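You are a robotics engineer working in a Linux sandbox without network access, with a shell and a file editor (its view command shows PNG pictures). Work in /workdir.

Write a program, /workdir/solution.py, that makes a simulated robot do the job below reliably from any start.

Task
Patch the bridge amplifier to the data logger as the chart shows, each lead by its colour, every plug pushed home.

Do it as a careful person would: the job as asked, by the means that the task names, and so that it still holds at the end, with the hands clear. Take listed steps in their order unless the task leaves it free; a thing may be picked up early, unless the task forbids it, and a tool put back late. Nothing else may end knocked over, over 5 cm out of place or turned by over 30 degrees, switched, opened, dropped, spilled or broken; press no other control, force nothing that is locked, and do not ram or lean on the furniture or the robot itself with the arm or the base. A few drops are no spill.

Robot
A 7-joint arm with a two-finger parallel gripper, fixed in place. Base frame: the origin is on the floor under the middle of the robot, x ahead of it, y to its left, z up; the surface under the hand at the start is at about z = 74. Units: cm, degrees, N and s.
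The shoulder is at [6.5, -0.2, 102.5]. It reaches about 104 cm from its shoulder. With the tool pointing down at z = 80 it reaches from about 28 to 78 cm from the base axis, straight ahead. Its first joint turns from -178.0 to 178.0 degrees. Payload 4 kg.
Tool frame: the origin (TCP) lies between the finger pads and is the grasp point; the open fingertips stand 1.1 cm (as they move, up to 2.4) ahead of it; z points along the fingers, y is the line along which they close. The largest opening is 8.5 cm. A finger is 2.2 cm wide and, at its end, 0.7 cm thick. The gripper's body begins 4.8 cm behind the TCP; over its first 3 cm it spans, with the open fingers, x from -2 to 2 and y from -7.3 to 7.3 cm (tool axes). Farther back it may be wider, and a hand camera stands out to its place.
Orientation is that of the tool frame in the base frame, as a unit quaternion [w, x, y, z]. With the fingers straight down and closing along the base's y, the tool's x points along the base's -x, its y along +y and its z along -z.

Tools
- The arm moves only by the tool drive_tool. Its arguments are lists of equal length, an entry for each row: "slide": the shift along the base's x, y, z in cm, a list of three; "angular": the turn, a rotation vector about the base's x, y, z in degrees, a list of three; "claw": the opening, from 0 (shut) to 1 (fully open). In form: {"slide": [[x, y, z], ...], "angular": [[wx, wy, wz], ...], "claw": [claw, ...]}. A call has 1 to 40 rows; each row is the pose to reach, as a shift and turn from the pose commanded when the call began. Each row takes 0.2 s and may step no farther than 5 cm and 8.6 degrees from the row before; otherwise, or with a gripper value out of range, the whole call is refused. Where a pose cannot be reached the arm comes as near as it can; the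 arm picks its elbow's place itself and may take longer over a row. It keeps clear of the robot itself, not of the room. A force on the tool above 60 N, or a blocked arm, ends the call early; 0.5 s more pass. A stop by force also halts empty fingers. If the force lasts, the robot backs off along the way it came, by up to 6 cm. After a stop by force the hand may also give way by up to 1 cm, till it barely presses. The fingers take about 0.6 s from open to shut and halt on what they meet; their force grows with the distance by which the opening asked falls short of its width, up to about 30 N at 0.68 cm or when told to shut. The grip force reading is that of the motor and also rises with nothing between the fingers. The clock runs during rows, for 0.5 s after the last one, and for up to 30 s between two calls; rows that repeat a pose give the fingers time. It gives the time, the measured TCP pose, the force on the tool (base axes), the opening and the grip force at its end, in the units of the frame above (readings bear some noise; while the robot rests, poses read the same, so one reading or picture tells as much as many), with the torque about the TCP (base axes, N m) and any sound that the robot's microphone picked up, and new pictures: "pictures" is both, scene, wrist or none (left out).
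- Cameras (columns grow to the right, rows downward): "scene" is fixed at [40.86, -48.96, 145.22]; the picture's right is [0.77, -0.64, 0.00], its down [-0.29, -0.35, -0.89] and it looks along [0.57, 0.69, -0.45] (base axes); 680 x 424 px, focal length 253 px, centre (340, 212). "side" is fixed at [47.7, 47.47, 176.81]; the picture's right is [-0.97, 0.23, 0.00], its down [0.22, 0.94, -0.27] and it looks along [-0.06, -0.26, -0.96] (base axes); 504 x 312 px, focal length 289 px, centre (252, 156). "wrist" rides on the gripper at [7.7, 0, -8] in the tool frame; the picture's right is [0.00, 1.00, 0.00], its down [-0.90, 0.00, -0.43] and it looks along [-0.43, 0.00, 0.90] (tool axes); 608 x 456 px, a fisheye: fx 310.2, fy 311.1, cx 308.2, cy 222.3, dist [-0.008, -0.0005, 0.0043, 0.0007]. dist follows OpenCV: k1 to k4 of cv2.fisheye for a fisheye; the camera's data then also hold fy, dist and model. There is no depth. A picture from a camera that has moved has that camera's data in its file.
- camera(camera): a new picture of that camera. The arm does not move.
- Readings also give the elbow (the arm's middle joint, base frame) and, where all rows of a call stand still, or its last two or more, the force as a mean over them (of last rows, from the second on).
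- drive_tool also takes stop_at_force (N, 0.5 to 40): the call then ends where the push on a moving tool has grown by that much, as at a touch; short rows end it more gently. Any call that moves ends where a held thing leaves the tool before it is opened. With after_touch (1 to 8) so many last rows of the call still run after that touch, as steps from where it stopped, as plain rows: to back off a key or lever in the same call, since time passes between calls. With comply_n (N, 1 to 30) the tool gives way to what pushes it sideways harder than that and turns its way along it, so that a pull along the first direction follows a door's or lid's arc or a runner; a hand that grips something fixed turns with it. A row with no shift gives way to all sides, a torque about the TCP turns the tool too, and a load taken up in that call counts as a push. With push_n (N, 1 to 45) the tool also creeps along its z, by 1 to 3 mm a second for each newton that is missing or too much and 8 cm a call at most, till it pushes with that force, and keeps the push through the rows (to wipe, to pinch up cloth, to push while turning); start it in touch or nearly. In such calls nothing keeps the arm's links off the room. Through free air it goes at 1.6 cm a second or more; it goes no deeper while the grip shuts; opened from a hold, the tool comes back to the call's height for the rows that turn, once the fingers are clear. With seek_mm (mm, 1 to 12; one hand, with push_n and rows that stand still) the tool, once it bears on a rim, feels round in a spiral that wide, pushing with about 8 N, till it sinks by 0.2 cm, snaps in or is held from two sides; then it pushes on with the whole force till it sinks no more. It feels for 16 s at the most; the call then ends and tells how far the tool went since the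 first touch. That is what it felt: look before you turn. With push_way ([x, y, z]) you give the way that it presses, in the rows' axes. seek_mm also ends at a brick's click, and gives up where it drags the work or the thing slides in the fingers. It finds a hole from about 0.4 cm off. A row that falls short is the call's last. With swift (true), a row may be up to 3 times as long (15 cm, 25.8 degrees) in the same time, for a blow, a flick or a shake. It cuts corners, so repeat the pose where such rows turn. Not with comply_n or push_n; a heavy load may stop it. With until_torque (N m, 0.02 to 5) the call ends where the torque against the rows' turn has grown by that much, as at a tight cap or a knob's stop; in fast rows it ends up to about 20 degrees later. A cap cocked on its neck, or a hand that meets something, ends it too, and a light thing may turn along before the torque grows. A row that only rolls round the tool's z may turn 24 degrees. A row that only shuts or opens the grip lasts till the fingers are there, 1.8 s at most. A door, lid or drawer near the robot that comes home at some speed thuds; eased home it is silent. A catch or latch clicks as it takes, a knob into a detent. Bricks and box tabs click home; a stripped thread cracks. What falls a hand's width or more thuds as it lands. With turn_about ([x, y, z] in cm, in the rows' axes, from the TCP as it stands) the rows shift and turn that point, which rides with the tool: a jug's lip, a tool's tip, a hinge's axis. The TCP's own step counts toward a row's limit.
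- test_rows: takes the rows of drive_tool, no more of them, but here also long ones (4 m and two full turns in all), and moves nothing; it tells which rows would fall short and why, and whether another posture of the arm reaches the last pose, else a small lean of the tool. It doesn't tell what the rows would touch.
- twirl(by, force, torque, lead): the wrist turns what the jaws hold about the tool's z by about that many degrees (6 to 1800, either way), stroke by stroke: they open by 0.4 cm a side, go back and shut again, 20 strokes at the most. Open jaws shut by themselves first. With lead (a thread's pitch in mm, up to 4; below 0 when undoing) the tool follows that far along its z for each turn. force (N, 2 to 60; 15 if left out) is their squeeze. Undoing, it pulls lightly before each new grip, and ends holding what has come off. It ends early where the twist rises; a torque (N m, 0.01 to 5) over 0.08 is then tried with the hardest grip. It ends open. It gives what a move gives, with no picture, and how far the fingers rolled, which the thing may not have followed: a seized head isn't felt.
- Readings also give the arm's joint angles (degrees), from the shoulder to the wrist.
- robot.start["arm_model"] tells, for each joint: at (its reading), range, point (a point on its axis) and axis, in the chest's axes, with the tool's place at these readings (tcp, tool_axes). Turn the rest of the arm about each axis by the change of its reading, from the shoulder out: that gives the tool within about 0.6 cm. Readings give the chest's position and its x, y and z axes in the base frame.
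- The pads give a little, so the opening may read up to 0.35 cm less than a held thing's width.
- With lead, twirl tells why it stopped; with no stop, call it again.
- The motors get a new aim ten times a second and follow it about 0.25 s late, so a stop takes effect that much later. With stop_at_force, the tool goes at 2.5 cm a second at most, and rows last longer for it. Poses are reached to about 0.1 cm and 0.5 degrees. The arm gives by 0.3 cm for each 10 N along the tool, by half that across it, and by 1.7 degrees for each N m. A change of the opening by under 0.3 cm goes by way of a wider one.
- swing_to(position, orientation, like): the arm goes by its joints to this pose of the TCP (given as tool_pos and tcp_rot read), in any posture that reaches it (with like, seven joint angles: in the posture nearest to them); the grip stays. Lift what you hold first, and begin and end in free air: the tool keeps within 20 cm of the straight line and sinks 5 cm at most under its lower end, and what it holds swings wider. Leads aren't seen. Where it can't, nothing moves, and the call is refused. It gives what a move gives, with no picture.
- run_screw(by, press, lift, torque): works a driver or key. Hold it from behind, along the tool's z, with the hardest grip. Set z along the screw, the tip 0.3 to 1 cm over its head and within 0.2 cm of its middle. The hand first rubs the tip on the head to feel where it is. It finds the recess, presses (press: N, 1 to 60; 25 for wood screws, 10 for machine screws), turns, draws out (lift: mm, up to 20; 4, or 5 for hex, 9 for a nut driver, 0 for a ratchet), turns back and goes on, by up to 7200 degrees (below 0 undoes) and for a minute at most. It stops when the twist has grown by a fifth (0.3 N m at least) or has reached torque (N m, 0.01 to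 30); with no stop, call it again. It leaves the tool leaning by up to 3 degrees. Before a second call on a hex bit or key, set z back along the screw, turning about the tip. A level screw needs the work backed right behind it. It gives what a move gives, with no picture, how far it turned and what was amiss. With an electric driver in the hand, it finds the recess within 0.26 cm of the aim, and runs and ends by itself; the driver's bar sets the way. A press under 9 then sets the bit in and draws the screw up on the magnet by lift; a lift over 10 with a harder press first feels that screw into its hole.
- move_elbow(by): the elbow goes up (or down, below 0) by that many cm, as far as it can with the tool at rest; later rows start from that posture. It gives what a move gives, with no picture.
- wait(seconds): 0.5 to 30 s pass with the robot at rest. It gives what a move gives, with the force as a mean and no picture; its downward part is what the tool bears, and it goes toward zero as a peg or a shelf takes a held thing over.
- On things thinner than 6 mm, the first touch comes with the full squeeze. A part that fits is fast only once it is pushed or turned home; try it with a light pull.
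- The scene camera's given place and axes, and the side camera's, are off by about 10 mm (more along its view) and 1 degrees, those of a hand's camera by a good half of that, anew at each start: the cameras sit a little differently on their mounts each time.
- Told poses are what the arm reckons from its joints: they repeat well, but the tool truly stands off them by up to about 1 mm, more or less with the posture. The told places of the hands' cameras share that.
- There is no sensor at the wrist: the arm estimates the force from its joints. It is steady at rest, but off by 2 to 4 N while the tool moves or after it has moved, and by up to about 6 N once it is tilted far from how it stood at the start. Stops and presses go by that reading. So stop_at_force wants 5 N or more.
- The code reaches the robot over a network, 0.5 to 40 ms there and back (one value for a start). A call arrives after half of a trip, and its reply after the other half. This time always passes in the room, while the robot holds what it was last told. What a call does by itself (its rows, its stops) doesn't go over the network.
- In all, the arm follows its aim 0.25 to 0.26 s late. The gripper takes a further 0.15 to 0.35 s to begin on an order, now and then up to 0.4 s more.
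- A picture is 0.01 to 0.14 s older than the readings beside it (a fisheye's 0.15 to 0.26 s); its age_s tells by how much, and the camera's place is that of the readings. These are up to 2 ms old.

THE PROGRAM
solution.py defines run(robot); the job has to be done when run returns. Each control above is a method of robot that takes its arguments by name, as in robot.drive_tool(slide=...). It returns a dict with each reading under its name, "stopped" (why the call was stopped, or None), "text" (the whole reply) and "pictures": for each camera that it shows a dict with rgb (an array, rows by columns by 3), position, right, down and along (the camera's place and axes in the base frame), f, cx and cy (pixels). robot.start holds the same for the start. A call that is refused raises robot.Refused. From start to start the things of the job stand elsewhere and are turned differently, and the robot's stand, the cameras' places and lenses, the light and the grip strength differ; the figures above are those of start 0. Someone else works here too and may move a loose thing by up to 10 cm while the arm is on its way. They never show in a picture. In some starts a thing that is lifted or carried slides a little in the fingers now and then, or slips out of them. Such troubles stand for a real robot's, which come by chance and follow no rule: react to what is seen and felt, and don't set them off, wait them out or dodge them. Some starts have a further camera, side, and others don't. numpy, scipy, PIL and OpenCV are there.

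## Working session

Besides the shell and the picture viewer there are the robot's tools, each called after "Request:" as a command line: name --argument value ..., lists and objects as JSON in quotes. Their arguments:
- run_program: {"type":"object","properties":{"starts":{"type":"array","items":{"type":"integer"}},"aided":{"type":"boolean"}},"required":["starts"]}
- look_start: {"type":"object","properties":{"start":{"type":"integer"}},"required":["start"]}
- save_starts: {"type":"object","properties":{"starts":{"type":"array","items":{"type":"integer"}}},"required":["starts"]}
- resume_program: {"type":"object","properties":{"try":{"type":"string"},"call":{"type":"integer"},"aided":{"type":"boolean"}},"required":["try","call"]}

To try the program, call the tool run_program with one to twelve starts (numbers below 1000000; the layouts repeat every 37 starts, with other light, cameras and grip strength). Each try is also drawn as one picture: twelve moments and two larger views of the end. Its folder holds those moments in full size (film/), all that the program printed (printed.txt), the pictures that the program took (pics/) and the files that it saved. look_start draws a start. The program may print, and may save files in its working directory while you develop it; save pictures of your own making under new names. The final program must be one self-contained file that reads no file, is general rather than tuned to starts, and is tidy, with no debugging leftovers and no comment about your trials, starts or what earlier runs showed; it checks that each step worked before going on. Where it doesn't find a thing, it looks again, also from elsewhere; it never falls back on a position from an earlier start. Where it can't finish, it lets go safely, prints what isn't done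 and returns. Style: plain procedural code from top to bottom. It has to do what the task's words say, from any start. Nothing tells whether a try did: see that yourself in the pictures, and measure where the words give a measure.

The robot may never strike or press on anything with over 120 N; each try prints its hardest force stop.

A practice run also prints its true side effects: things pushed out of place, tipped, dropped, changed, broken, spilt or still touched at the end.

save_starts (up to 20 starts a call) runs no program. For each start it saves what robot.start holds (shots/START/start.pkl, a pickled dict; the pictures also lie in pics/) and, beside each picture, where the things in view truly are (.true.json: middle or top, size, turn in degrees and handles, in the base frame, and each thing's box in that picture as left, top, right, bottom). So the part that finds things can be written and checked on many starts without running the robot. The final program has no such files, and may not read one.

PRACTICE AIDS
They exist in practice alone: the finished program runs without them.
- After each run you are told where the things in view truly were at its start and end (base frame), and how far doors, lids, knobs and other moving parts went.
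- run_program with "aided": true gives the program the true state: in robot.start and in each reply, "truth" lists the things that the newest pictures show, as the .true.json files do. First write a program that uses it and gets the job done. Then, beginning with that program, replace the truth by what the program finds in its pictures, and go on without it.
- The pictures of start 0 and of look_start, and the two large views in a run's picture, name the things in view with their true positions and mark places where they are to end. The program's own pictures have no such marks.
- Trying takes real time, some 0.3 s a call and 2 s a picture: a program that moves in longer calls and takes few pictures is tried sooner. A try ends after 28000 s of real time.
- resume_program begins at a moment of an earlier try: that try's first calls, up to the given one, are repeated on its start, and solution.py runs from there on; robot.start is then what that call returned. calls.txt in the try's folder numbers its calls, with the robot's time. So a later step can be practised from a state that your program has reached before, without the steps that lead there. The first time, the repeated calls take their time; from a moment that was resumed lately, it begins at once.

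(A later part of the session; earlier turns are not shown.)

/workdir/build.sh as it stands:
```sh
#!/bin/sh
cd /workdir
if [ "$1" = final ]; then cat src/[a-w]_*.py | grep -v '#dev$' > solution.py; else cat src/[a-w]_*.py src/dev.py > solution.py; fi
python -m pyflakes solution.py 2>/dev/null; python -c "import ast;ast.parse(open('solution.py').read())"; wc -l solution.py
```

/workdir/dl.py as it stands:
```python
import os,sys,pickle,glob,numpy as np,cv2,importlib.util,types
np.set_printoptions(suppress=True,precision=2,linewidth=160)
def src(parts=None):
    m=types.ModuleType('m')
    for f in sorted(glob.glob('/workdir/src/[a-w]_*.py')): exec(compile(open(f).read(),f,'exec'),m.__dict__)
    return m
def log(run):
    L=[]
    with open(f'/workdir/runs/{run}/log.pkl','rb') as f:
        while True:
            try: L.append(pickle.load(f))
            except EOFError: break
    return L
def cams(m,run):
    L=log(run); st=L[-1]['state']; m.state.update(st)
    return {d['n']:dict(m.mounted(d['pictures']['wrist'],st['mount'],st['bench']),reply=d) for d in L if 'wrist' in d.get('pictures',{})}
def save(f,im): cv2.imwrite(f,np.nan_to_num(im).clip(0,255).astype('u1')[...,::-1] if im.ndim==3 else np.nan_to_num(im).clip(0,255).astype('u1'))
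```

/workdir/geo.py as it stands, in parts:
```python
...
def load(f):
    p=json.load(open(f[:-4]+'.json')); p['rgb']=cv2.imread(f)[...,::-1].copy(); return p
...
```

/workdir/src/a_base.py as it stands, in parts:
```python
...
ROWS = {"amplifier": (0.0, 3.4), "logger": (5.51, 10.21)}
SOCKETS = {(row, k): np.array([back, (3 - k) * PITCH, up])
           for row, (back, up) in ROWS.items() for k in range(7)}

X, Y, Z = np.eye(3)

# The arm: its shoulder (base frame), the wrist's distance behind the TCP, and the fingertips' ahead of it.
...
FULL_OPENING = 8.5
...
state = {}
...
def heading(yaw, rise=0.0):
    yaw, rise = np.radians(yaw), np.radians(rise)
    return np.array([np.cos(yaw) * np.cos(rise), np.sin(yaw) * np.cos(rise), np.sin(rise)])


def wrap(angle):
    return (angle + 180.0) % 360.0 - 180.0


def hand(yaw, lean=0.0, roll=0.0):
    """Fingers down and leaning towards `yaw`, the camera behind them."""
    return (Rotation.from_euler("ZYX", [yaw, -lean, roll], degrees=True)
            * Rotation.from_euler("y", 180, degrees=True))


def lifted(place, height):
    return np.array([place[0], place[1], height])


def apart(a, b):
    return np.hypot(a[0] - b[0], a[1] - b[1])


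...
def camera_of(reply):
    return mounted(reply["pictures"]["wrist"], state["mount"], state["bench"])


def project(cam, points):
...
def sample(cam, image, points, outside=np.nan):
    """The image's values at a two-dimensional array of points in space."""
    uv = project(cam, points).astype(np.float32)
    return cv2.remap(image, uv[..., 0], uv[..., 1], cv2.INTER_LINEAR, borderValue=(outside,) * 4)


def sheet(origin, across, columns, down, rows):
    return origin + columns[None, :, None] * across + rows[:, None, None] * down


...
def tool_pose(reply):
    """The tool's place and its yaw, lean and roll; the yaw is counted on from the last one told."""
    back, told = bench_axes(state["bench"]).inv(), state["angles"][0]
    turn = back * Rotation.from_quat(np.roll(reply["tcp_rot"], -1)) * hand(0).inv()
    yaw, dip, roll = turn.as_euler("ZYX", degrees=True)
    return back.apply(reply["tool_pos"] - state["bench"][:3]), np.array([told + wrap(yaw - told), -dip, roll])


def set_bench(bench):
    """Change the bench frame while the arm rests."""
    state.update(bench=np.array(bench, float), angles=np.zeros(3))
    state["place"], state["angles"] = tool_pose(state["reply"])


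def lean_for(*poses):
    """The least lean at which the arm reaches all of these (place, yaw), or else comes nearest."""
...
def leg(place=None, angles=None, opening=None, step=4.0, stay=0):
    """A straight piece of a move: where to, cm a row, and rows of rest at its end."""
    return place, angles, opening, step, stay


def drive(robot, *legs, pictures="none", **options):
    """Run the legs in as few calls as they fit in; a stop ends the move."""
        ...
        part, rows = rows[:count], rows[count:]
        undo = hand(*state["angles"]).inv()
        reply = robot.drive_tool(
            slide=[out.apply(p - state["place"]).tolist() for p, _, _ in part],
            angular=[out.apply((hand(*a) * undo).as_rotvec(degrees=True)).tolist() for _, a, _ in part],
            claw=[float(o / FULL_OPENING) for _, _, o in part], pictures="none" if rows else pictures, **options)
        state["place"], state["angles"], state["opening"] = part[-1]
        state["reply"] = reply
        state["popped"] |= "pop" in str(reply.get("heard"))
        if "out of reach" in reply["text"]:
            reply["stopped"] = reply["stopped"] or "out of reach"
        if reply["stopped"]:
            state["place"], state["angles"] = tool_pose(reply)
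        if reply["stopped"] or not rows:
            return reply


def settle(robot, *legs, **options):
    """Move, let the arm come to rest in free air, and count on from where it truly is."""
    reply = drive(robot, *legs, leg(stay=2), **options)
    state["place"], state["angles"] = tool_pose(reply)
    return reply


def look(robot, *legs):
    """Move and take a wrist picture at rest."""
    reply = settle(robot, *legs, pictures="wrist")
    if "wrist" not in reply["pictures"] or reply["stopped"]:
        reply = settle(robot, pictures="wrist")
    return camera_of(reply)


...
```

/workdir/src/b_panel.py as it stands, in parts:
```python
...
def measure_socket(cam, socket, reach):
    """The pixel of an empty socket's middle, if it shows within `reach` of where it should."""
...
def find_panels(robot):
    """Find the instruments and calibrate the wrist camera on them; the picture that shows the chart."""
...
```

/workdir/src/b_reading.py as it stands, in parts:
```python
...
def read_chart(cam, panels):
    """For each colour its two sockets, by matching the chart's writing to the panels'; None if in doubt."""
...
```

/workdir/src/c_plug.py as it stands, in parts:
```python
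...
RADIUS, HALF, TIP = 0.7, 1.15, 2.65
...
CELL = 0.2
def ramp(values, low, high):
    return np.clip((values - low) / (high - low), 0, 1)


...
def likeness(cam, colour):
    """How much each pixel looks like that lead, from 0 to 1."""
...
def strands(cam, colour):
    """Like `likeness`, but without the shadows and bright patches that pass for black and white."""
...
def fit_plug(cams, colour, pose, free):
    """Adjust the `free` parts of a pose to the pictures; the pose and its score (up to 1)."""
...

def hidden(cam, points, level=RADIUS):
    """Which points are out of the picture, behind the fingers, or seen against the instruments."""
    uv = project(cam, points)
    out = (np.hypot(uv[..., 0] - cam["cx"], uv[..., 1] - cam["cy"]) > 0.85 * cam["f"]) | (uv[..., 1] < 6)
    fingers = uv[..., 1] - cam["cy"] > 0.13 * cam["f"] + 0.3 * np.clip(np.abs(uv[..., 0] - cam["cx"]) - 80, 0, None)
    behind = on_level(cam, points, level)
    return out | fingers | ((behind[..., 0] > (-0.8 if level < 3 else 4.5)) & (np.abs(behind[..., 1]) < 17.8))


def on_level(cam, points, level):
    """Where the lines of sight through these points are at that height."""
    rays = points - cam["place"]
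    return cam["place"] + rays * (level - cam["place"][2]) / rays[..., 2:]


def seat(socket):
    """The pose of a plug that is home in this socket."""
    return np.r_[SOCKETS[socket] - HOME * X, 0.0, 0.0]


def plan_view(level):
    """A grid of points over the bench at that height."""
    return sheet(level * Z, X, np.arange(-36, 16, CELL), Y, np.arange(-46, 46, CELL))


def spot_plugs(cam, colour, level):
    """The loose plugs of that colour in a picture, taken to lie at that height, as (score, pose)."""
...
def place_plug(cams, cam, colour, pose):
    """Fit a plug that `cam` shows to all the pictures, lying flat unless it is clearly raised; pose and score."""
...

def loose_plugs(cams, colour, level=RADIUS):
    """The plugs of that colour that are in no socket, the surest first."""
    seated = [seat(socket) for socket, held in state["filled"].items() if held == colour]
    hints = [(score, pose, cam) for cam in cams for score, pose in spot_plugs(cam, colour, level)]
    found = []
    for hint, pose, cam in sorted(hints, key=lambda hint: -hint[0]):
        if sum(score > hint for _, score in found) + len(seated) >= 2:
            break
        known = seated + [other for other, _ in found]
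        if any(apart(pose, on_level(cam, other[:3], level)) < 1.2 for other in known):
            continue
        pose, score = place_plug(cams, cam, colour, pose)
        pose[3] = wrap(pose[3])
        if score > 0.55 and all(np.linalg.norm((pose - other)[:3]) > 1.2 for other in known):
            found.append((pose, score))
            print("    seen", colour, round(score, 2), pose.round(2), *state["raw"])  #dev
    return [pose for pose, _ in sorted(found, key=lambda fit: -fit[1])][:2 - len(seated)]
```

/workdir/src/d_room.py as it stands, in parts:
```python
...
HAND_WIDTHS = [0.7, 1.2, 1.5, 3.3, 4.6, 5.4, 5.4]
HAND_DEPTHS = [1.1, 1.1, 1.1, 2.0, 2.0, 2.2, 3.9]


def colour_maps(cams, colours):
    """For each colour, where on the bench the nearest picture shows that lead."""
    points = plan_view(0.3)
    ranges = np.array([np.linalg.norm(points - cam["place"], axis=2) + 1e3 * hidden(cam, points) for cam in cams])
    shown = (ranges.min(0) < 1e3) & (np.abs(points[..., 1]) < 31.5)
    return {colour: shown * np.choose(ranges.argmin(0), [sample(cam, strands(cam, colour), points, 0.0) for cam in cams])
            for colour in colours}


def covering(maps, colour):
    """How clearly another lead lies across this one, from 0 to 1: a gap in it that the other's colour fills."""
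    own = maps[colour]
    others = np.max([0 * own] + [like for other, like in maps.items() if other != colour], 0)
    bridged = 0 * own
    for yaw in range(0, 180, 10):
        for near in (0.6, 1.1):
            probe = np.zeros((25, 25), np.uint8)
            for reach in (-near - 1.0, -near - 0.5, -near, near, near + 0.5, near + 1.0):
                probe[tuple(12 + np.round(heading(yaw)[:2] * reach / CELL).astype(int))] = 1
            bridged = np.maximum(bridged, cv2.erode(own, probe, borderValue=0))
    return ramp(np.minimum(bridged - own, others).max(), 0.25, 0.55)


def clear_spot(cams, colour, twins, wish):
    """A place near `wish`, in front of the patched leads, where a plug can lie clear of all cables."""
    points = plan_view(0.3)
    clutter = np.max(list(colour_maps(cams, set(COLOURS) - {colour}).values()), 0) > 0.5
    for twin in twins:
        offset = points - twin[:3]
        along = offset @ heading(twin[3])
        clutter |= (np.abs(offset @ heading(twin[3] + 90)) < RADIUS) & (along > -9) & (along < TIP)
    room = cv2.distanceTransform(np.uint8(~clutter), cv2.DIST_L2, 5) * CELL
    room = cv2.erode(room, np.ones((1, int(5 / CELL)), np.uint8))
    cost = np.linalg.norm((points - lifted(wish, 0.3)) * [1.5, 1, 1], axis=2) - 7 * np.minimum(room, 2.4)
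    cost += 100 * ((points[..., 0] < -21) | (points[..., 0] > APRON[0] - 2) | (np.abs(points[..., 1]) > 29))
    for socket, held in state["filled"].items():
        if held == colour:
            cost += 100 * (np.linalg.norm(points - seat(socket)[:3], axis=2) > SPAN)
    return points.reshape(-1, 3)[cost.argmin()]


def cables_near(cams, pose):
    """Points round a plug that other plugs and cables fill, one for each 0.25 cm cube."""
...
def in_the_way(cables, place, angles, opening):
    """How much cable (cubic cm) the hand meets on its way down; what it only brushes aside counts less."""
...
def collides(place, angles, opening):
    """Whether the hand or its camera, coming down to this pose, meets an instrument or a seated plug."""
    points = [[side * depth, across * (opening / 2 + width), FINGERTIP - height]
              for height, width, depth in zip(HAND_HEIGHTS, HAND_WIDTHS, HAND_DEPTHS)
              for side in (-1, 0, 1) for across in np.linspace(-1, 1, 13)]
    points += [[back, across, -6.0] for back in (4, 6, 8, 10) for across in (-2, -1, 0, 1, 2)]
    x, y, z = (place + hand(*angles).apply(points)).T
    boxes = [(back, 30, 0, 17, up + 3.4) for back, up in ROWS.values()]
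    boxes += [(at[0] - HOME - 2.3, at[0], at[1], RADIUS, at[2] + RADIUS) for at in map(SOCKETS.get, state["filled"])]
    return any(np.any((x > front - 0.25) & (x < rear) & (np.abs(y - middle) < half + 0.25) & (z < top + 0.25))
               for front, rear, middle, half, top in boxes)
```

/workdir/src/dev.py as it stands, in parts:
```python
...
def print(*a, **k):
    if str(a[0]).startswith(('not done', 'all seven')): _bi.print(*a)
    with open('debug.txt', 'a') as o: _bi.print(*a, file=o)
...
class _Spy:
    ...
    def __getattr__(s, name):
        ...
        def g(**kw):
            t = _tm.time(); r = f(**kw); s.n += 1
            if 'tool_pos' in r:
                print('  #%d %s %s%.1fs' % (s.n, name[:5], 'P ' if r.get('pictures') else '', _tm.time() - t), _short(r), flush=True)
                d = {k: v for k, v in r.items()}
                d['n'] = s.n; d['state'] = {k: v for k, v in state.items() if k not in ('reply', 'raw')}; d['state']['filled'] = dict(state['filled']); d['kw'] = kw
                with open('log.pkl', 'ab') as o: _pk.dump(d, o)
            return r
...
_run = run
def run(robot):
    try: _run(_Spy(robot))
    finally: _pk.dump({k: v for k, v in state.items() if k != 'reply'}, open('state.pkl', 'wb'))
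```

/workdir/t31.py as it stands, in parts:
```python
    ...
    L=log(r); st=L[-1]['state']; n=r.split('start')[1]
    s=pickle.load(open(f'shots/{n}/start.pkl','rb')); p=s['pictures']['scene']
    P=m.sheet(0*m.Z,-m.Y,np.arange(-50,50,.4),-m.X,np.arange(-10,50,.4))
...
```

```bash
cd /workdir && mkdir -p old/src2 && cp src/*.py old/src2/ && python - <<'EOF'
import re
def sub(f,a,b):
    s=open(f).read(); assert s.count(a)==1,(f,a,s.count(a)); open(f,'w').write(s.replace(a,b))
def func(f,name,new):
    s=open(f).read(); m=re.search(r'^def %s\(.*?(?=\n\n\n|\n\Z)'%name,s,re.S|re.M); assert m,name
    open(f,'w').write(s[:m.start()]+new.strip('\n')+s[m.end():])
sub('src/a_base.py','''        state["popped"] |= "pop" in str(reply.get("heard"))''','''        state["heard"] |= {sound for sound in ("snap", "pop") if sound in str(reply.get("heard"))}''')
sub('src/a_base.py','''X, Y, Z = np.eye(3)
''','''# Half the instruments' width, and how far their tops stand over their sockets.
HALF_WIDTH, TOP = 17.0, 3.4

X, Y, Z = np.eye(3)
''')
func('src/c_plug.py','hidden','''
def hidden(cam, points, level=RADIUS):
    """Which points are out of the picture, behind the fingers, or in line with the instruments."""
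    uv = project(cam, points)
    out = (np.hypot(uv[..., 0] - cam["cx"], uv[..., 1] - cam["cy"]) > 0.85 * cam["f"]) | (uv[..., 1] < 6)
    out |= uv[..., 1] - cam["cy"] > 0.13 * cam["f"] + 0.3 * np.clip(np.abs(uv[..., 0] - cam["cx"]) - 80, 0, None)
    edges = [(back - 0.5, up + TOP) for back, up in ROWS.values()] + [(-0.8, RADIUS)]
    for front, height in edges if level < 3 else edges[1:2]:
        crossing = on_level(cam, points, height)
        out |= (crossing[..., 0] > front) & (np.abs(crossing[..., 1]) < HALF_WIDTH + 0.8)
    return out
''')
sub('src/c_plug.py','''np.arange(-46, 46, CELL))''','''np.arange(-42, 42, CELL))''')
func('src/c_plug.py','loose_plugs','''
def plausible(pose, colour):
    """Whether a loose plug of that colour can be there: not in a socket, an instrument or a place searched in vain."""
    taken = [seat(socket) for socket in state["filled"]] + [ghost for held, ghost in state["ghosts"] if held == colour]
    on_instrument = pose[0] > 0 and abs(pose[1]) < HALF_WIDTH and pose[2] < ROWS["amplifier"][1] + TOP
    return not on_instrument and all(np.linalg.norm((pose - other)[:3]) > 1.2 for other in taken)


def loose_plugs(cams, colour, level=RADIUS):
    """The plugs of that colour that are in no socket, the surest first."""
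    seated = [seat(socket) for socket in state["filled"]]
    count = 2 - list(state["filled"].values()).count(colour)
    hints = [(score, pose, cam) for cam in cams for score, pose in spot_plugs(cam, colour, level)]
    found = []
    for hint, pose, cam in sorted(hints, key=lambda hint: -hint[0]):
        if sum(score > hint for _, score in found) >= count:
            break
        if any(apart(pose, on_level(cam, other[:3], level)) < 1.2 and abs(wrap(pose[3] - other[3])) < 40 for other in seated):
            continue
        if any(apart(pose, on_level(cam, other[:3], level)) < 1.2 for other, _ in found):
            continue
        pose, score = place_plug(cams, cam, colour, pose)
        pose[3] = wrap(pose[3])
        score -= 0.25 * (abs(pose[1]) > 34)
        if score > 0.55 and plausible(pose, colour) and all(apart(pose, other) > 1.2 for other, _ in found):
            found.append((pose, score))
            print("    seen", colour, round(score, 2), pose.round(2), *state["raw"])  #dev
    return [pose for pose, _ in sorted(found, key=lambda fit: -fit[1])][:count]
''')
func('src/d_room.py','covering','''
def straight_run(like, reaches):
    """How well a lead shows at all of these distances along some line through each point."""
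    best = 0 * like
    for yaw in range(0, 180, 10):
        probe = np.zeros((25, 25), np.uint8)
        probe[tuple(12 + np.round(np.outer(heading(yaw)[:2], reaches) / CELL).astype(int))] = 1
        best = np.maximum(best, cv2.erode(like, probe, borderValue=0))
    return best


def covering(cams, colours):
    """How clearly another lead lies across each, from 0 to 1: it has a gap through which the other runs on."""
    maps = colour_maps(cams, colours)
    narrow, wide = np.array([0.6, 1.1, 1.6]), np.array([1.1, 1.6, 2.1])
    gaps = [np.maximum(straight_run(like, [*narrow, *-narrow]), straight_run(like, [*wide, *-wide])) - like for like in maps]
    runs = [straight_run(like, np.arange(-1.2, 1.3, 0.3)) for like in maps]
    under = np.array([[np.minimum(gap, run).max() for run in runs] for gap in gaps])
    return dict(zip(colours, ramp((under - under.T).max(1), 0.1, 0.3)))


def in_apron(points, margin=0.0):
    return (points[..., 0] > APRON[0] - margin) & (np.abs(points[..., 1]) < APRON[1] + margin)
''')
sub('src/d_room.py','''    return {colour: shown * np.choose(ranges.argmin(0), [sample(cam, strands(cam, colour), points, 0.0) for cam in cams])
            for colour in colours}''','''    return [shown * np.choose(ranges.argmin(0), [sample(cam, strands(cam, colour), points, 0.0) for cam in cams])
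            for colour in colours]''')
sub('src/d_room.py','''np.max(list(colour_maps(cams, set(COLOURS) - {colour}).values()), 0)''','''np.max(colour_maps(cams, set(COLOURS) - {colour}), 0)''')
sub('src/d_room.py','''    cost += 100 * ((points[..., 0] < -21) | (points[..., 0] > APRON[0] - 2) | (np.abs(points[..., 1]) > 29))
''','''    cost += 100 * (in_apron(points, 2.0) | (points[..., 0] > -4) | (np.abs(points[..., 1]) > 29))
    cost += 100 * (points[..., 0] < (-21 if colour in state["filled"].values() else -17.5))
''')
sub('src/d_room.py','"""A place near `wish`, in front of the patched leads, where','"""A place near `wish`, outside the apron and back from the bench\'s edge, where')
sub('src/d_room.py','(back, 30, 0, 17, up + 3.4)','(back, 30, 0, HALF_WIDTH, up + TOP)')
sub('src/d_room.py','''HAND_DEPTHS = [1.1, 1.1, 1.1, 2.0, 2.0, 2.2, 3.9]
''','''HAND_DEPTHS = [1.1, 1.1, 1.1, 2.0, 2.0, 2.2, 3.9]
# Patched leads stand in loops over the apron: x beyond the first figure, y within the second.
APRON = (-13.0, 18.0)
# The farthest that the two plugs of a lead are taken apart.
SPAN = 25.0
''')
EOF
cat > src/e_hand.py <<'EOF'


# ---------------------------------------------------------------- handling plugs

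# Heights of the TCP: over a gripped plug's axis, to carry a plug over the patched leads, and to look.
GRIP_HEIGHT, CARRY, HIGH = 1.9, 16.5, 19.0
# A plug is held this far behind its barrel's middle, which keeps the fingers off the panel.
BEHIND = 0.3
# Where plugs are laid: between the apron and the bench's edge.
LANE = -15.5

# Ways to take a plug: where along it the fingers come down and how far open, where they slide to and shut,
# and what that costs. The last ones take the cable behind it, which serves to drag it clear.
GRIPS = [(-0.2, 2.8, -0.2, 0.0), (-0.2, 2.1, -0.2, 0.03), (0.5, 2.1, -0.2, 0.12), (-0.8, 2.1, -0.6, 0.1),
         (-1.6, 2.1, -0.2, 0.2), (1.5, 2.1, -0.2, 0.25), (-2.8, 1.2, -0.2, 0.3), (2.8, 1.0, -0.2, 0.4),
         (-4.0, 1.5, -0.2, 0.45), (4.2, 0.0, -0.2, 0.6), (-3.4, 2.1, -3.4, 2.5), (-4.8, 2.8, -4.8, 3.0)]


def rise(robot):
    """Draw the hand straight up out of the cables."""
    place = state["place"]
    if place[2] < HIGH - 1:
        drive(robot, leg(place + 2 * Z, step=1.0), leg(lifted(place, max(HIGH, place[2] + 2)), step=2.5))


def view(robot, x, y, height):
    """A picture with the camera about over (x, y)."""
    rise(robot)
    place = np.array([x + 7.7, y, height])
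    lean = lean_for((place, 0))
    return look(robot, leg(place + 8 * np.sin(np.radians(lean)) * X, [0, lean, 0], 2.8))


def survey(robot):
    """Two pictures of the whole mat."""
    side = 1 if state["place"][1] > 0 else -1
    return [view(robot, -18, y, 26) for y in (14 * side, -14 * side)]


def locate(robot, colour, pose):
    """Look at a plug from three sides; the pictures and its pose, which is None if it has gone."""
    x, side = min(pose[0] - 2, -9), 1 if state["place"][1] > pose[1] else -1
    cams = [view(robot, x + dx, pose[1] + dy, HIGH) for dx, dy in ((0, 9 * side), (-7, 0), (0, -9 * side))]
    near = [p for p in loose_plugs(cams, colour, pose[2]) if apart(p, pose) < 4]
    return cams, min(near, key=lambda p: apart(p, pose), default=None)


def failed_ways(pose):
    return [way for place, way in state["failed"] if np.linalg.norm(place - pose[:3]) < 1.5]


def make_grip(pose, yaw, lean, first=-0.2, opening=2.8, last=-0.2):
    """Poses for taking a plug; "level" is the lean at which it will then lie level in the hand."""
    tilt = np.clip(pose[4], -15, 15)
    angles = np.array([yaw, lean + max(tilt, 0), 0])
    entry, place = (pose[:3] + along * heading(pose[3], tilt) - GRIP_HEIGHT * hand(*angles).apply(Z) for along in (first, last))
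    return dict(entry=entry, place=place, angles=angles, opening=opening, behind=0.1 - last, level=angles[1] - tilt,
                reversed=abs(wrap(yaw - pose[3])) > 90)


def choose_grip(cams, pose, goal):
    """The way to take a plug that meets the fewest cables, avoiding ways that failed on it before."""
    cables = cables_near(cams, pose)
    middle = state["angles"][0] - state["reply"]["joint angles"][6]
    choices = []
    for skew, skew_cost in ((0, 0), (-12, 0.1), (12, 0.1), (-24, 0.3), (24, 0.3), (180, 2.0)):
        yaw = middle + wrap(pose[3] + skew - middle)
        lean = lean_for((pose[:3] + GRIP_HEIGHT * Z, yaw), (lifted(goal, CARRY), 0))
        for first, opening, last, cost in GRIPS:
            grip = make_grip(pose, yaw, lean, first, opening, last)
            entry, place, angles, wide = grip["entry"], grip["place"], grip["angles"], max(opening, 2.1)
            if abs(yaw - middle) > 155 or collides(entry, angles, wide) or collides(place, angles, wide):
                continue
            cost += skew_cost + in_the_way(cables, entry, angles, opening) + 0.25 * in_the_way(cables, place, angles, wide)
            cost += sum(0.8 * (abs(first - f) < 1.1) + 0.3 * (skew == s) for f, s in failed_ways(pose))
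            choices.append(dict(grip, cost=cost, way=(first, skew)))
    print("    grips", len(cables), [(c["way"], c["opening"], round(c["cost"], 2)) for c in sorted(choices, key=lambda c: c["cost"])[:3]])  #dev
    return min(choices, key=lambda choice: choice["cost"], default=None)


def holding():
    return state["reply"]["grip_width"] > 0.15


def holding_barrel():
    return abs(state["reply"]["grip_width"] - 2 * RADIUS) < 0.08


def let_go(robot):
    drive(robot, leg(opening=2.1, stay=2))
    rise(robot)


def held_frame(grip):
    """The point between the pads that lies on the held plug's axis, and the plug's own axes."""
    place, angles = tool_pose(state["reply"])
    return place + GRIP_HEIGHT * hand(*angles).apply(Z), hand(*angles) * hand(0, grip["level"]).inv()


def measure_hold(cam, grip):
    """Find how far behind its middle the barrel is held, from the edges that show between the fingers."""
    def rim(along, radius, angles):
        return np.array([[along, radius * np.sin(a), radius * np.cos(a)] for a in np.radians(angles)])

    def slope(image, points):
        return sample(cam, image, middles[:, None] + points @ turns.transpose(0, 2, 1), 0.0).mean(1)

    level = cv2.GaussianBlur(np.log(cam["rgb"] + np.float32(12)), (0, 0), 0.8)
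    down, right = (cv2.Sobel(level, -1, *order, scale=1 / 8) for order in ((0, 1), (1, 0)))
    ahead, aside, dip = np.reshape(np.meshgrid(np.arange(-1.6, 1.81, 0.05), np.arange(-0.2, 0.21, 0.1), range(-8, 9, 4)), (3, -1))
    pads, axes = held_frame(grip)
    middles = pads + axes.apply(np.c_[ahead, aside, 0 * dip])
    turns = (axes * Rotation.from_rotvec(np.outer(dip, Y), degrees=True)).as_matrix()
    arc, tail = np.linspace(-55, 55, 9), np.linspace([-2.05, 0.3, 0], [-1.55, 0.37, 0], 5)
    edges = [(0.5, slope(down, rim(1.75, 0.62, 0.8 * arc))), (1.0, slope(down, rim(HALF, RADIUS, arc))),
             (1.0, slope(down, rim(-HALF, RADIUS, arc))), (0.7, slope(down, rim(-HALF, RADIUS, np.r_[115:146:10, 215:246:10]))),
             (1.0, slope(down, rim(-2.15, 0.27, 1.8 * arc))), (1.5, (slope(right, tail) - slope(right, tail * [1, -1, 1])) / 4)]
    scores = sum(weight * (1 - 0.06 / (np.linalg.norm(edge, axis=1) + 0.06)) for weight, edge in edges)
    scores -= 0.01 * np.abs(dip) + 0.1 * np.abs(ahead - BEHIND)
    best = ahead[scores.argmax()]
    print("    note a%.2f%s" % (best, "" if scores.max() - scores[np.abs(ahead - best) > 0.45].max() > 0.2 else "?"))  #dev
    if scores.max() - scores[np.abs(ahead - best) > 0.45].max() > 0.2:
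        grip["behind"] = best


def held_well(cam, colour, grip):
    """Whether the fingers hold just this lead's barrel, cable towards the camera, so that it can go home."""
    if grip["reversed"] or not holding_barrel():
        print("    held 0", state["reply"]["grip_width"])  #dev
        return False
    measure_hold(cam, grip)
    pads, axes = held_frame(grip)
    lit = np.arange(-2.7, -1.2 if colour == "white" else 0.6, 0.1) + grip["behind"]
    strip = sheet(pads, axes.apply(Y), np.arange(-0.3, 0.31, 0.1), axes.apply(X), lit)
    cover = np.mean(sample(cam, likeness(cam, colour), strip, 0.0).max(1) > 0.4)
    print("    held", round(cover, 2), state["reply"]["grip_width"])  #dev
    return cover > (0.5 if colour == "white" else 0.75) and -0.2 < grip["behind"] < 1.15


def take(robot, grip):
    """Come down, slide to the plug and shut, again if the barrel sits off the pads; whether something is held."""
    entry, place, angles = grip["entry"], grip["place"], grip["angles"]
    if settle(robot, leg(lifted(entry, max(CARRY, entry[2] + 5)), angles, grip["opening"]))["stopped"]:
        return False
    if not drive(robot, leg(entry + 2.5 * Z, angles, step=1.5))["stopped"]:
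        drive(robot, leg(entry, step=0.6, stay=1), stop_at_force=10)
    if state["place"][2] > entry[2] + 0.3:
        return False
    for attempt in range(3):
        if apart(state["place"], place) > 0.1:
            drive(robot, leg(opening=2.1, stay=2), leg(place, step=0.6, stay=1))
        reply = drive(robot, leg(opening=0.0, stay=3), pictures="wrist")
        if grip["reversed"] or not holding_barrel() or "wrist" not in reply["pictures"] or attempt == 2:
            break
        measure_hold(camera_of(reply), grip)
        place = place + (grip["behind"] - BEHIND) * heading(angles[0])
        if -0.05 < grip["behind"] < 0.9 or collides(place, angles, 2.1):
            break
        grip["behind"] = BEHIND
    if not holding():
        drive(robot, leg(opening=2.1, stay=2))
    return state["opening"] == 0


def carry(robot, colour, to, angles):
    """Take the held plug up, round the front of the patched leads and over `to`; whether it is still held."""
    start, front = state["place"], APRON[0] - 3
    height, y = CARRY, start[1]
    for socket, held in state["filled"].items():
        if held == colour:
            anchor = seat(socket)
            height = min(CARRY, anchor[2] + GRIP_HEIGHT + np.sqrt(max(SPAN ** 2 - apart(anchor, start) ** 2, 4)))
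            y = np.clip(y, anchor[1] - 15, anchor[1] + 15)
    stops = [(lifted(start, max(height, start[2] + 1)), state["angles"]), ([front, y, CARRY], state["angles"]),
             ([front, to[1], CARRY], angles), (lifted(to, CARRY), angles)]
    for attempt in range(2):
        if not drive(robot, *[leg(*stop, step=2.0) for stop in stops])["stopped"] or not holding():
            break
        stops = [(lifted(state["place"], CARRY), state["angles"]), stops[-1]]
    return holding() and apart(state["place"], to) < 1


def lay_down(robot, colour, grip, spot):
    """Put the held plug down at a spot on the mat, pointing at the instruments as far as the grip allows.

    It stays low unless patched leads are in the way, since a lifted lead tends to lever itself off the bench.
    """
    angles = np.array([90 * np.sign(state["angles"][0]) * grip["reversed"], grip["angles"][1], 0])
    spot = lifted(spot, RADIUS) - grip["behind"] * heading(angles[0]) - GRIP_HEIGHT * hand(*angles).apply(Z)
    if state["filled"] and in_apron(np.linspace(state["place"], spot)).any() or state["place"][2] > 8:
        carry(robot, colour, spot, angles)
    else:
        drive(robot, leg(lifted(state["place"], spot[2] + 2.5), step=1.0), leg(spot + 2.5 * Z, angles, step=1.5))
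    if holding() and apart(state["place"], spot) < 1:
        drive(robot, leg(spot + 2.5 * Z, step=2.0))
        drive(robot, leg(spot + 0.1 * Z, step=0.6), stop_at_force=8)
    let_go(robot)


def push_home(robot, touch, angles):
    """Feel for the hole round `touch`, where the pin would just meet the panel; whether the plug snapped in."""
    for left, up in ((0, 0.05), (0, 0.3), (0, -0.2), (0, 0.55), (0, -0.45), (0.3, 0.05), (-0.3, 0.05)):
        aim = touch + left * Y + up * Z
        settle(robot, leg(aim - 0.7 * X, angles, step=1.0))
        state["heard"].discard("snap")
        reply = drive(robot, leg(aim - 0.4 * X), leg(aim + 2.0 * X, step=0.3), stop_at_force=17)
        depth = (state["place"] - touch)[0]
        print("    push", left, up, "depth %.2f" % depth, reply.get("heard"))  #dev
        if "snap" not in state["heard"] and reply["stopped"] and depth > 0.4 and holding():
            reply = drive(robot, leg(touch + depth * X, angles, stay=1), leg(touch + 2.0 * X, step=0.3), stop_at_force=24)
            print("    push again depth %.2f" % (state["place"] - touch)[0], reply.get("heard"))  #dev
        if "snap" in state["heard"]:
            return True
        settle(robot, leg(lifted(aim, state["place"][2]) - 0.9 * X, step=0.7))
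        if not holding_barrel() or not reply["stopped"]:
            break
    return False


def plug_in(robot, colour, grip, socket):
    """Carry the held plug to its socket, push it home and let go; whether it snapped in."""
    angles = np.array([0, grip["level"], 0])
    mouth = SOCKETS[socket] - TIP * X - GRIP_HEIGHT * hand(*angles).apply(Z)
    ready = mouth - (grip["behind"] + 1.4) * X
    above = state["filled"].get(("logger", socket[1])) if socket[0] == "amplifier" else None
    aside = 2.3 * Y * np.sign(state["chart"][above][0][1] - socket[1]) if above else 0 * Y
    if not carry(robot, colour, ready + aside, angles):
        return False
    cam = look(robot, leg(ready + aside + 2 * Z, angles, step=1.5), leg(ready + 2 * Z, step=1.0), leg(ready, step=1.0))
    if not held_well(cam, colour, grip) or np.linalg.norm(state["place"] - ready) > 0.5:
        return False
    if not push_home(robot, mouth - (grip["behind"] - 0.1) * X, angles):
        return False
    state["filled"][socket] = colour
    let_go(robot)
    return True


def give_up_plug(robot, colour, grip, cams, twins, pose):
    """Lay a plug that did not go in where it is easier to take; after a carry, a loose lead goes well onto the bench."""
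    carried = state["place"][2] > 4.5 and colour not in state["filled"].values()
    wish = [-6, 23 * np.sign(pose[1])] if carried else [pose[0] if abs(pose[1]) > 20 else LANE, pose[1]]
    if holding():
        lay_down(robot, colour, grip, clear_spot(cams, colour, twins, wish))
    else:
        let_go(robot)


def move_plug(robot, colour, pose, cams, twins, socket=None, wish=None):
    """Put a loose plug into a socket, or else lay it near `wish`; whether that worked."""
    close, seen = locate(robot, colour, pose)
    if seen is None:
        state["ghosts"].append((colour, pose))
        print("    note gone")  #dev
        return False
    grip = choose_grip(close, seen, SOCKETS[socket] - 3 * X if socket else wish)
    state["failed"] += [(seen[:3], grip["way"])] if grip else 2 * [(seen[:3], (np.inf, None))]
    if grip is None or not take(robot, grip):
        rise(robot)
        return False
    if socket is None:
        lay_down(robot, colour, grip, clear_spot(cams, colour, twins, wish))
        return True
    lift = leg(state["place"] + 1.5 * Z, step=0.7)
    if held_well(look(robot, lift), colour, grip) and plug_in(robot, colour, grip, socket):
        return True
    give_up_plug(robot, colour, grip, cams, twins, seen)
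    return False


def tow(robot, colour, socket, cams):
    """Bring out a plug that can't be got at: unplug its other end, tow it by that to a clear spot and plug in again."""
    pose = seat(socket)
    lean = lean_for((pose[:3] + GRIP_HEIGHT * Z, 0))
    grip = make_grip(pose, 0, lean)
    del state["filled"][socket]
    rise(robot)
    if not take(robot, grip) or not holding_barrel():
        state["filled"][socket] = colour
        let_go(robot)
        return
    drive(robot, leg(state["place"] - 2.5 * X, step=0.3))
    sides = [clear_spot(cams, colour, [], [LANE - 2, np.clip(pose[1] + side, -27, 27)]) for side in (17, -17)]
    spot = max(sides, key=lambda side: min(abs(side[1] - pose[1]), 15) + 0.2 * abs(side[1]))
    out = np.array([LANE, pose[1], CARRY])
    print("    note tow", spot.round(0))  #dev
    if holding():
        drive(robot, *[leg(place, step=2.0) for place in (lifted(state["place"], CARRY), out, lifted(spot - 3 * X, 34), out)])
    if not holding() or not plug_in(robot, colour, grip, socket):
        give_up_plug(robot, colour, grip, cams, [], spot)
EOF
cat > src/f_job.py <<'EOF'


# ---------------------------------------------------------------- the job

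def study_chart(robot, panels):
    """Read the chart, from further places if need be."""
    for place, lean in (([-2, 0, 38], 40), ([0, 0, 34], 48), ([-2, 6, 36], 45), ([-2, -6, 36], 45)):
        chart = read_chart(look(robot, leg(place, [0, lean, 0], FULL_OPENING)), panels)
        if chart:
            print("chart:", ", ".join(f"{colour} {a[1] + 1} to {b[1] + 1}" for colour, (a, b) in chart.items()))
            return chart
    return None


def balance_white(cams):
    """Take the grey mat as the pictures' white."""
    mat = sheet(0 * Z, X, np.arange(-20, -3, 0.5), Y, np.arange(-25, 25, 0.5))
    white = np.nanmedian([sample(cam, cam["rgb"].astype(np.float32), mat) for cam in cams], (0, 1, 2))
    state["white"] = np.float32(white / white.mean())


def empty_sockets(colour):
    return [socket for socket in state["chart"][colour] if socket not in state["filled"]]


def inspect(robot):
    """Look at the panels from several sides: strike off sockets that have lost their plugs, reseat those that stand out."""
    state["heard"].discard("pop")
    rise(robot)
    cams = [look(robot, leg([-6, y, 20], [0, 20, 0], FULL_OPENING)) for y in (-12, -4, 4, 12)]
    for socket, colour in list(state["filled"].items()):
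        pose, score = max((fit_plug([cam], colour, seat(socket), [0]) for cam in cams), key=lambda fit: fit[1])
        empty = sum(measure_socket(cam, socket, 0.3) is not None for cam in cams)
        print("    socket", socket, colour, empty, round(score, 2), round(pose[0] - seat(socket)[0], 2))  #dev
        if empty and score < 0.7:
            del state["filled"][socket]
        elif score > 0.7 and pose[0] < seat(socket)[0] - 0.6:
            replug(robot, colour, socket, cams)


def search(robot, colour):
    """Look for a lead's loose plugs from further places and at further heights."""
    for y in (0, 24, -24):
        cams = [view(robot, x, y + dy, 23) for x, dy in ((-12, 7), (-24, 0), (-12, -7))]
        for level in (RADIUS, 4.0, 7.5):
            found = loose_plugs(cams, colour, level)
            if found:
                return found
    state["ghosts"].clear()
    return []


def clear_apron(robot):
    """Draw back the plugs over which the patched leads would come to stand, and draw in those near the edge."""
    tries = dict.fromkeys(COLOURS, 0)
    while True:
        cams = survey(robot)
        covered = covering(cams, COLOURS)
        plugs = {colour: loose_plugs(cams, colour) for colour in COLOURS}
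        astray = [(covered[colour] + 0.01 * abs(pose[0]) - 2 * (pose[0] < -23), colour, pose)
                  for colour in COLOURS for pose in plugs[colour] if (in_apron(pose) or pose[0] < -23) and tries[colour] < 4]
        if not astray:
            return
        _, colour, pose = min(astray, key=lambda entry: entry[0])
        tries[colour] += 1
        print("clear", colour, pose.round(1))  #dev
        move_plug(robot, colour, pose, cams, [p for p in plugs[colour] if p is not pose], wish=[LANE, pose[1]])


def next_lead(cams, setbacks):
    """A lead that is half done; else one that lies on top and won't hang in front of an empty socket."""
    todo = [colour for colour in COLOURS if empty_sockets(colour)]
    covered = covering(cams, todo)

    def cost(colour):
        column = state["chart"][colour][1][1]
        overhang = ("amplifier", column) not in state["filled"]
        return (setbacks[colour] + 6 * len(empty_sockets(colour)) + 3 * covered[colour]
                + overhang * (0.6 + 0.02 * column if column in (0, 6) else 1.0))

    print("    order", {c: round(cost(c), 1) for c in todo})  #dev
    return min(todo, key=cost)


def patch(robot):
    """Plug in lead after lead, the amplifier's end first, until a look at the panels finds all in place."""
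    setbacks, spread = dict.fromkeys(COLOURS, 0), set()
    for _ in range(50):
        if "pop" in state["heard"] or len(state["filled"]) == len(SOCKETS):
            inspect(robot)
        if len(state["filled"]) == len(SOCKETS):
            return
        cams = survey(robot)
        colour = next_lead(cams, setbacks)
        socket, anchors = empty_sockets(colour)[0], [s for s in state["chart"][colour] if s in state["filled"]]
        y = SOCKETS[socket][1]
        plugs = loose_plugs(cams, colour) or search(robot, colour)
        plugs.sort(key=lambda pose: abs(pose[1] - y) + 10 * len(failed_ways(pose)))
        print("job", colour, socket, [p.round(1) for p in plugs])  #dev
        if anchors and (not plugs or len(failed_ways(plugs[0])) >= 2 or TOW(colour)):
            setbacks[colour] += 1
            replug(robot, colour, anchors[0], cams, tow=True)
        elif not plugs:
            setbacks[colour] += 3
        elif len(plugs) == 2 and colour not in spread and abs(plugs[1][1] - y) < (12 if abs(plugs[1][1]) < 20 else 8):
            spread.add(colour)
            move_plug(robot, colour, plugs[1], cams, plugs[:1], wish=[LANE, y + 16 * np.sign(plugs[1][1] - plugs[0][1])])
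        elif not move_plug(robot, colour, plugs[0], cams, plugs[1:], socket):
            setbacks[colour] += 1


def run(robot):
    state.update(reply=robot.start, mount=np.zeros(6), opening=FULL_OPENING, filled={}, failed=[], ghosts=[], heard=set())
    state["raw"] = ()  #dev
    set_bench(np.zeros(4))
    panels = find_panels(robot)
    if panels is None:
        print("not done: the amplifier and the logger were not found")
        return
    state["chart"] = study_chart(robot, panels)
    if state["chart"] is None:
        print("not done: the chart could not be read")
        return
    balance_white(survey(robot))
    clear_apron(robot)
    patch(robot)
    rise(robot)
    settle(robot, leg([-12, 0, 26], [0, 10, 0], FULL_OPENING))
    missing = [f"{colour} in {row} socket {k + 1}" for colour in COLOURS for row, k in empty_sockets(colour)]
    print("not done: " + ", ".join(missing) if missing else "all seven leads are patched")
EOF
python - <<'EOF'
import re
f='/workdir/src/e_hand.py'; s=open(f).read()
s=s[:s.index('def tow(')]+'''def replug(robot, colour, socket, cams, tow=False):
    """Pull a plug and push it home anew; with `tow`, first draw the lead's other end out to a clear spot by it."""
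    pose = seat(socket)
    grip = make_grip(pose, 0, lean_for((pose[:3] + GRIP_HEIGHT * Z, 0)))
    del state["filled"][socket]
    rise(robot)
    if not take(robot, grip) or not holding_barrel():
        state["filled"][socket] = colour
        let_go(robot)
        return
    drive(robot, leg(state["place"] - 2.5 * X, step=0.3))
    state["heard"].discard("pop")
    if tow and holding():
        sides = [clear_spot(cams, colour, [], [LANE, np.clip(pose[1] + side, -27, 27)]) for side in (17, -17)]
        spot = max(sides, key=lambda side: min(abs(side[1] - pose[1]), 15) + 0.2 * abs(side[1]))
        out = np.array([LANE, pose[1], CARRY])
        print("    note tow", spot.round(0))  #dev
        drive(robot, *[leg(place, step=2.0) for place in (lifted(state["place"], CARRY), out, lifted(spot - 3 * X, 34), out)])
    if not holding() or not plug_in(robot, colour, grip, socket):
        give_up_plug(robot, colour, grip, cams, [], pose)
'''
open(f,'w').write(s)
f='/workdir/src/dev.py'; s=open(f).read()
s=s.replace("d['state']['filled'] = dict(state['filled'])","d['state']['filled'] = dict(state['filled']); d['state']['heard'] = set()")
s+='''_towed = set()
def TOW(colour):
    if colour in TOW_TEST and colour not in _towed:
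        _towed.add(colour); return True
TOW_TEST = ()
'''
open(f,'w').write(s)
EOF
./build.sh; cat > t35.py <<'EOF'
from dl import *
import time
m=src(); m.print=lambda *a,**k:None; S=pickle.load(open('sv.pkl','rb'))
for r,L in list(S.items())[::3]:
    m.state.update(filled={},ghosts=[],failed=[],raw=()); m.balance_white(L); t=time.time()
    cov=m.covering(L,m.COLOURS); P={c:m.loose_plugs(L,c) for c in m.COLOURS}
    print(r,{c:round(float(v),1) for c,v in cov.items() if v>0},''.join(str(len(P[c])) for c in m.COLOURS),m.clear_spot(L,'green',P['green'][1:],[-15.5,P['green'][0][1]]),'%.1f'%(time.time()-t))
D=pickle.load(open('ih.pkl','rb')); bad=[]
for r in ('011_start0','011_start25'):
  C=cams(m,r); m.state.update(heard=set())
  for d in D:
    if d['run']==r:
        m.state.update(reply=C[d['n']]['reply'],angles=np.zeros(3)); g=dict(reversed=False,level=d['angles'][1],behind=.3)
        if not m.held_well(d['cam'],d['colour'],g): bad.append((r,d['n'],d['colour'],round(g['behind'],2),d['width']))
print(bad)
EOF
python t35.py
```

```text
1109 solution.py
007_start1 {'blue': 1.0, 'black': 1.0} 2222222 [-15.6  -6.6   0.3] 6.1
007_start15 {'yellow': 1.0, 'black': 1.0} 2222222 [-17.4 -16.4   0.3] 6.4
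008_start16 {} 2222222 [-15.6  -6.8   0.3] 6.0
008_start28 {'orange': 1.0, 'yellow': 1.0, 'white': 0.2, 'black': 1.0} 2222222 [-15.4 -10.8   0.3] 5.4
009_start18 {'orange': 1.0, 'white': 1.0} 2222222 [-15.6 -10.4   0.3] 5.3
009_start29 {'blue': 1.0, 'white': 1.0} 2222222 [-15.6 -12.    0.3] 5.3
009_start35 {'red': 1.0, 'blue': 1.0} 2222222 [-15.6 -10.2   0.3] 5.4
011_start0_72 {} 2222222 [-16.   -9.8   0.3] 4.0
011_start12_14 {'red': 0.7} 2222222 [-15.6  -7.8   0.3] 3.6
011_start18_72 {'yellow': 1.0, 'white': 1.0} 2222222 [-15.6  -7.4   0.3] 3.8
011_start28_14 {'orange': 1.0, 'yellow': 1.0, 'black': 0.8} 2222222 [-15.4 -10.6   0.3] 4.4
[('011_start0', 297, 'orange', np.float64(-0.4), 1.39), ('011_start0', 299, 'orange', np.float64(-0.25), 1.36), ('011_start25', 625, 'white', np.float64(-0.5), 1.4), ('011_start25', 627, 'white', np.float64(-0.45), 1.4), ('011_start25', 683, 'white', np.float64(-0.95), 1.36), ('011_start25', 685, 'white', np.float64(-1.0), 1.36), ('011_start25', 701, 'white', np.float64(-0.25), 1.4)]
```

```bash
cd /workdir && python - <<'EOF'
import pickle
P=[pickle.load(open(f'shots/{n}/start.pkl','rb'))['tool_pos'] for n in (3,4,6)]
s=open('src/dev.py').read()
s=s.replace("    try: _run(_Spy(robot))","    global TOW_TEST\n    if any(np.allclose(robot.start['tool_pos'], p, atol=.03) for p in TOW_AT): TOW_TEST = ('yellow', 'blue', 'black')\n    try: _run(_Spy(robot))")
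s+='TOW_AT = %r\n'%[list(map(float,p)) for p in P]
open('src/dev.py','w').write(s); print(P)
EOF
./build.sh
```

```text
[[32.68, 32.36, 108.58], [19.63, 32.09, 110.31], [47.03, 15.31, 112.97]]
1112 solution.py
```

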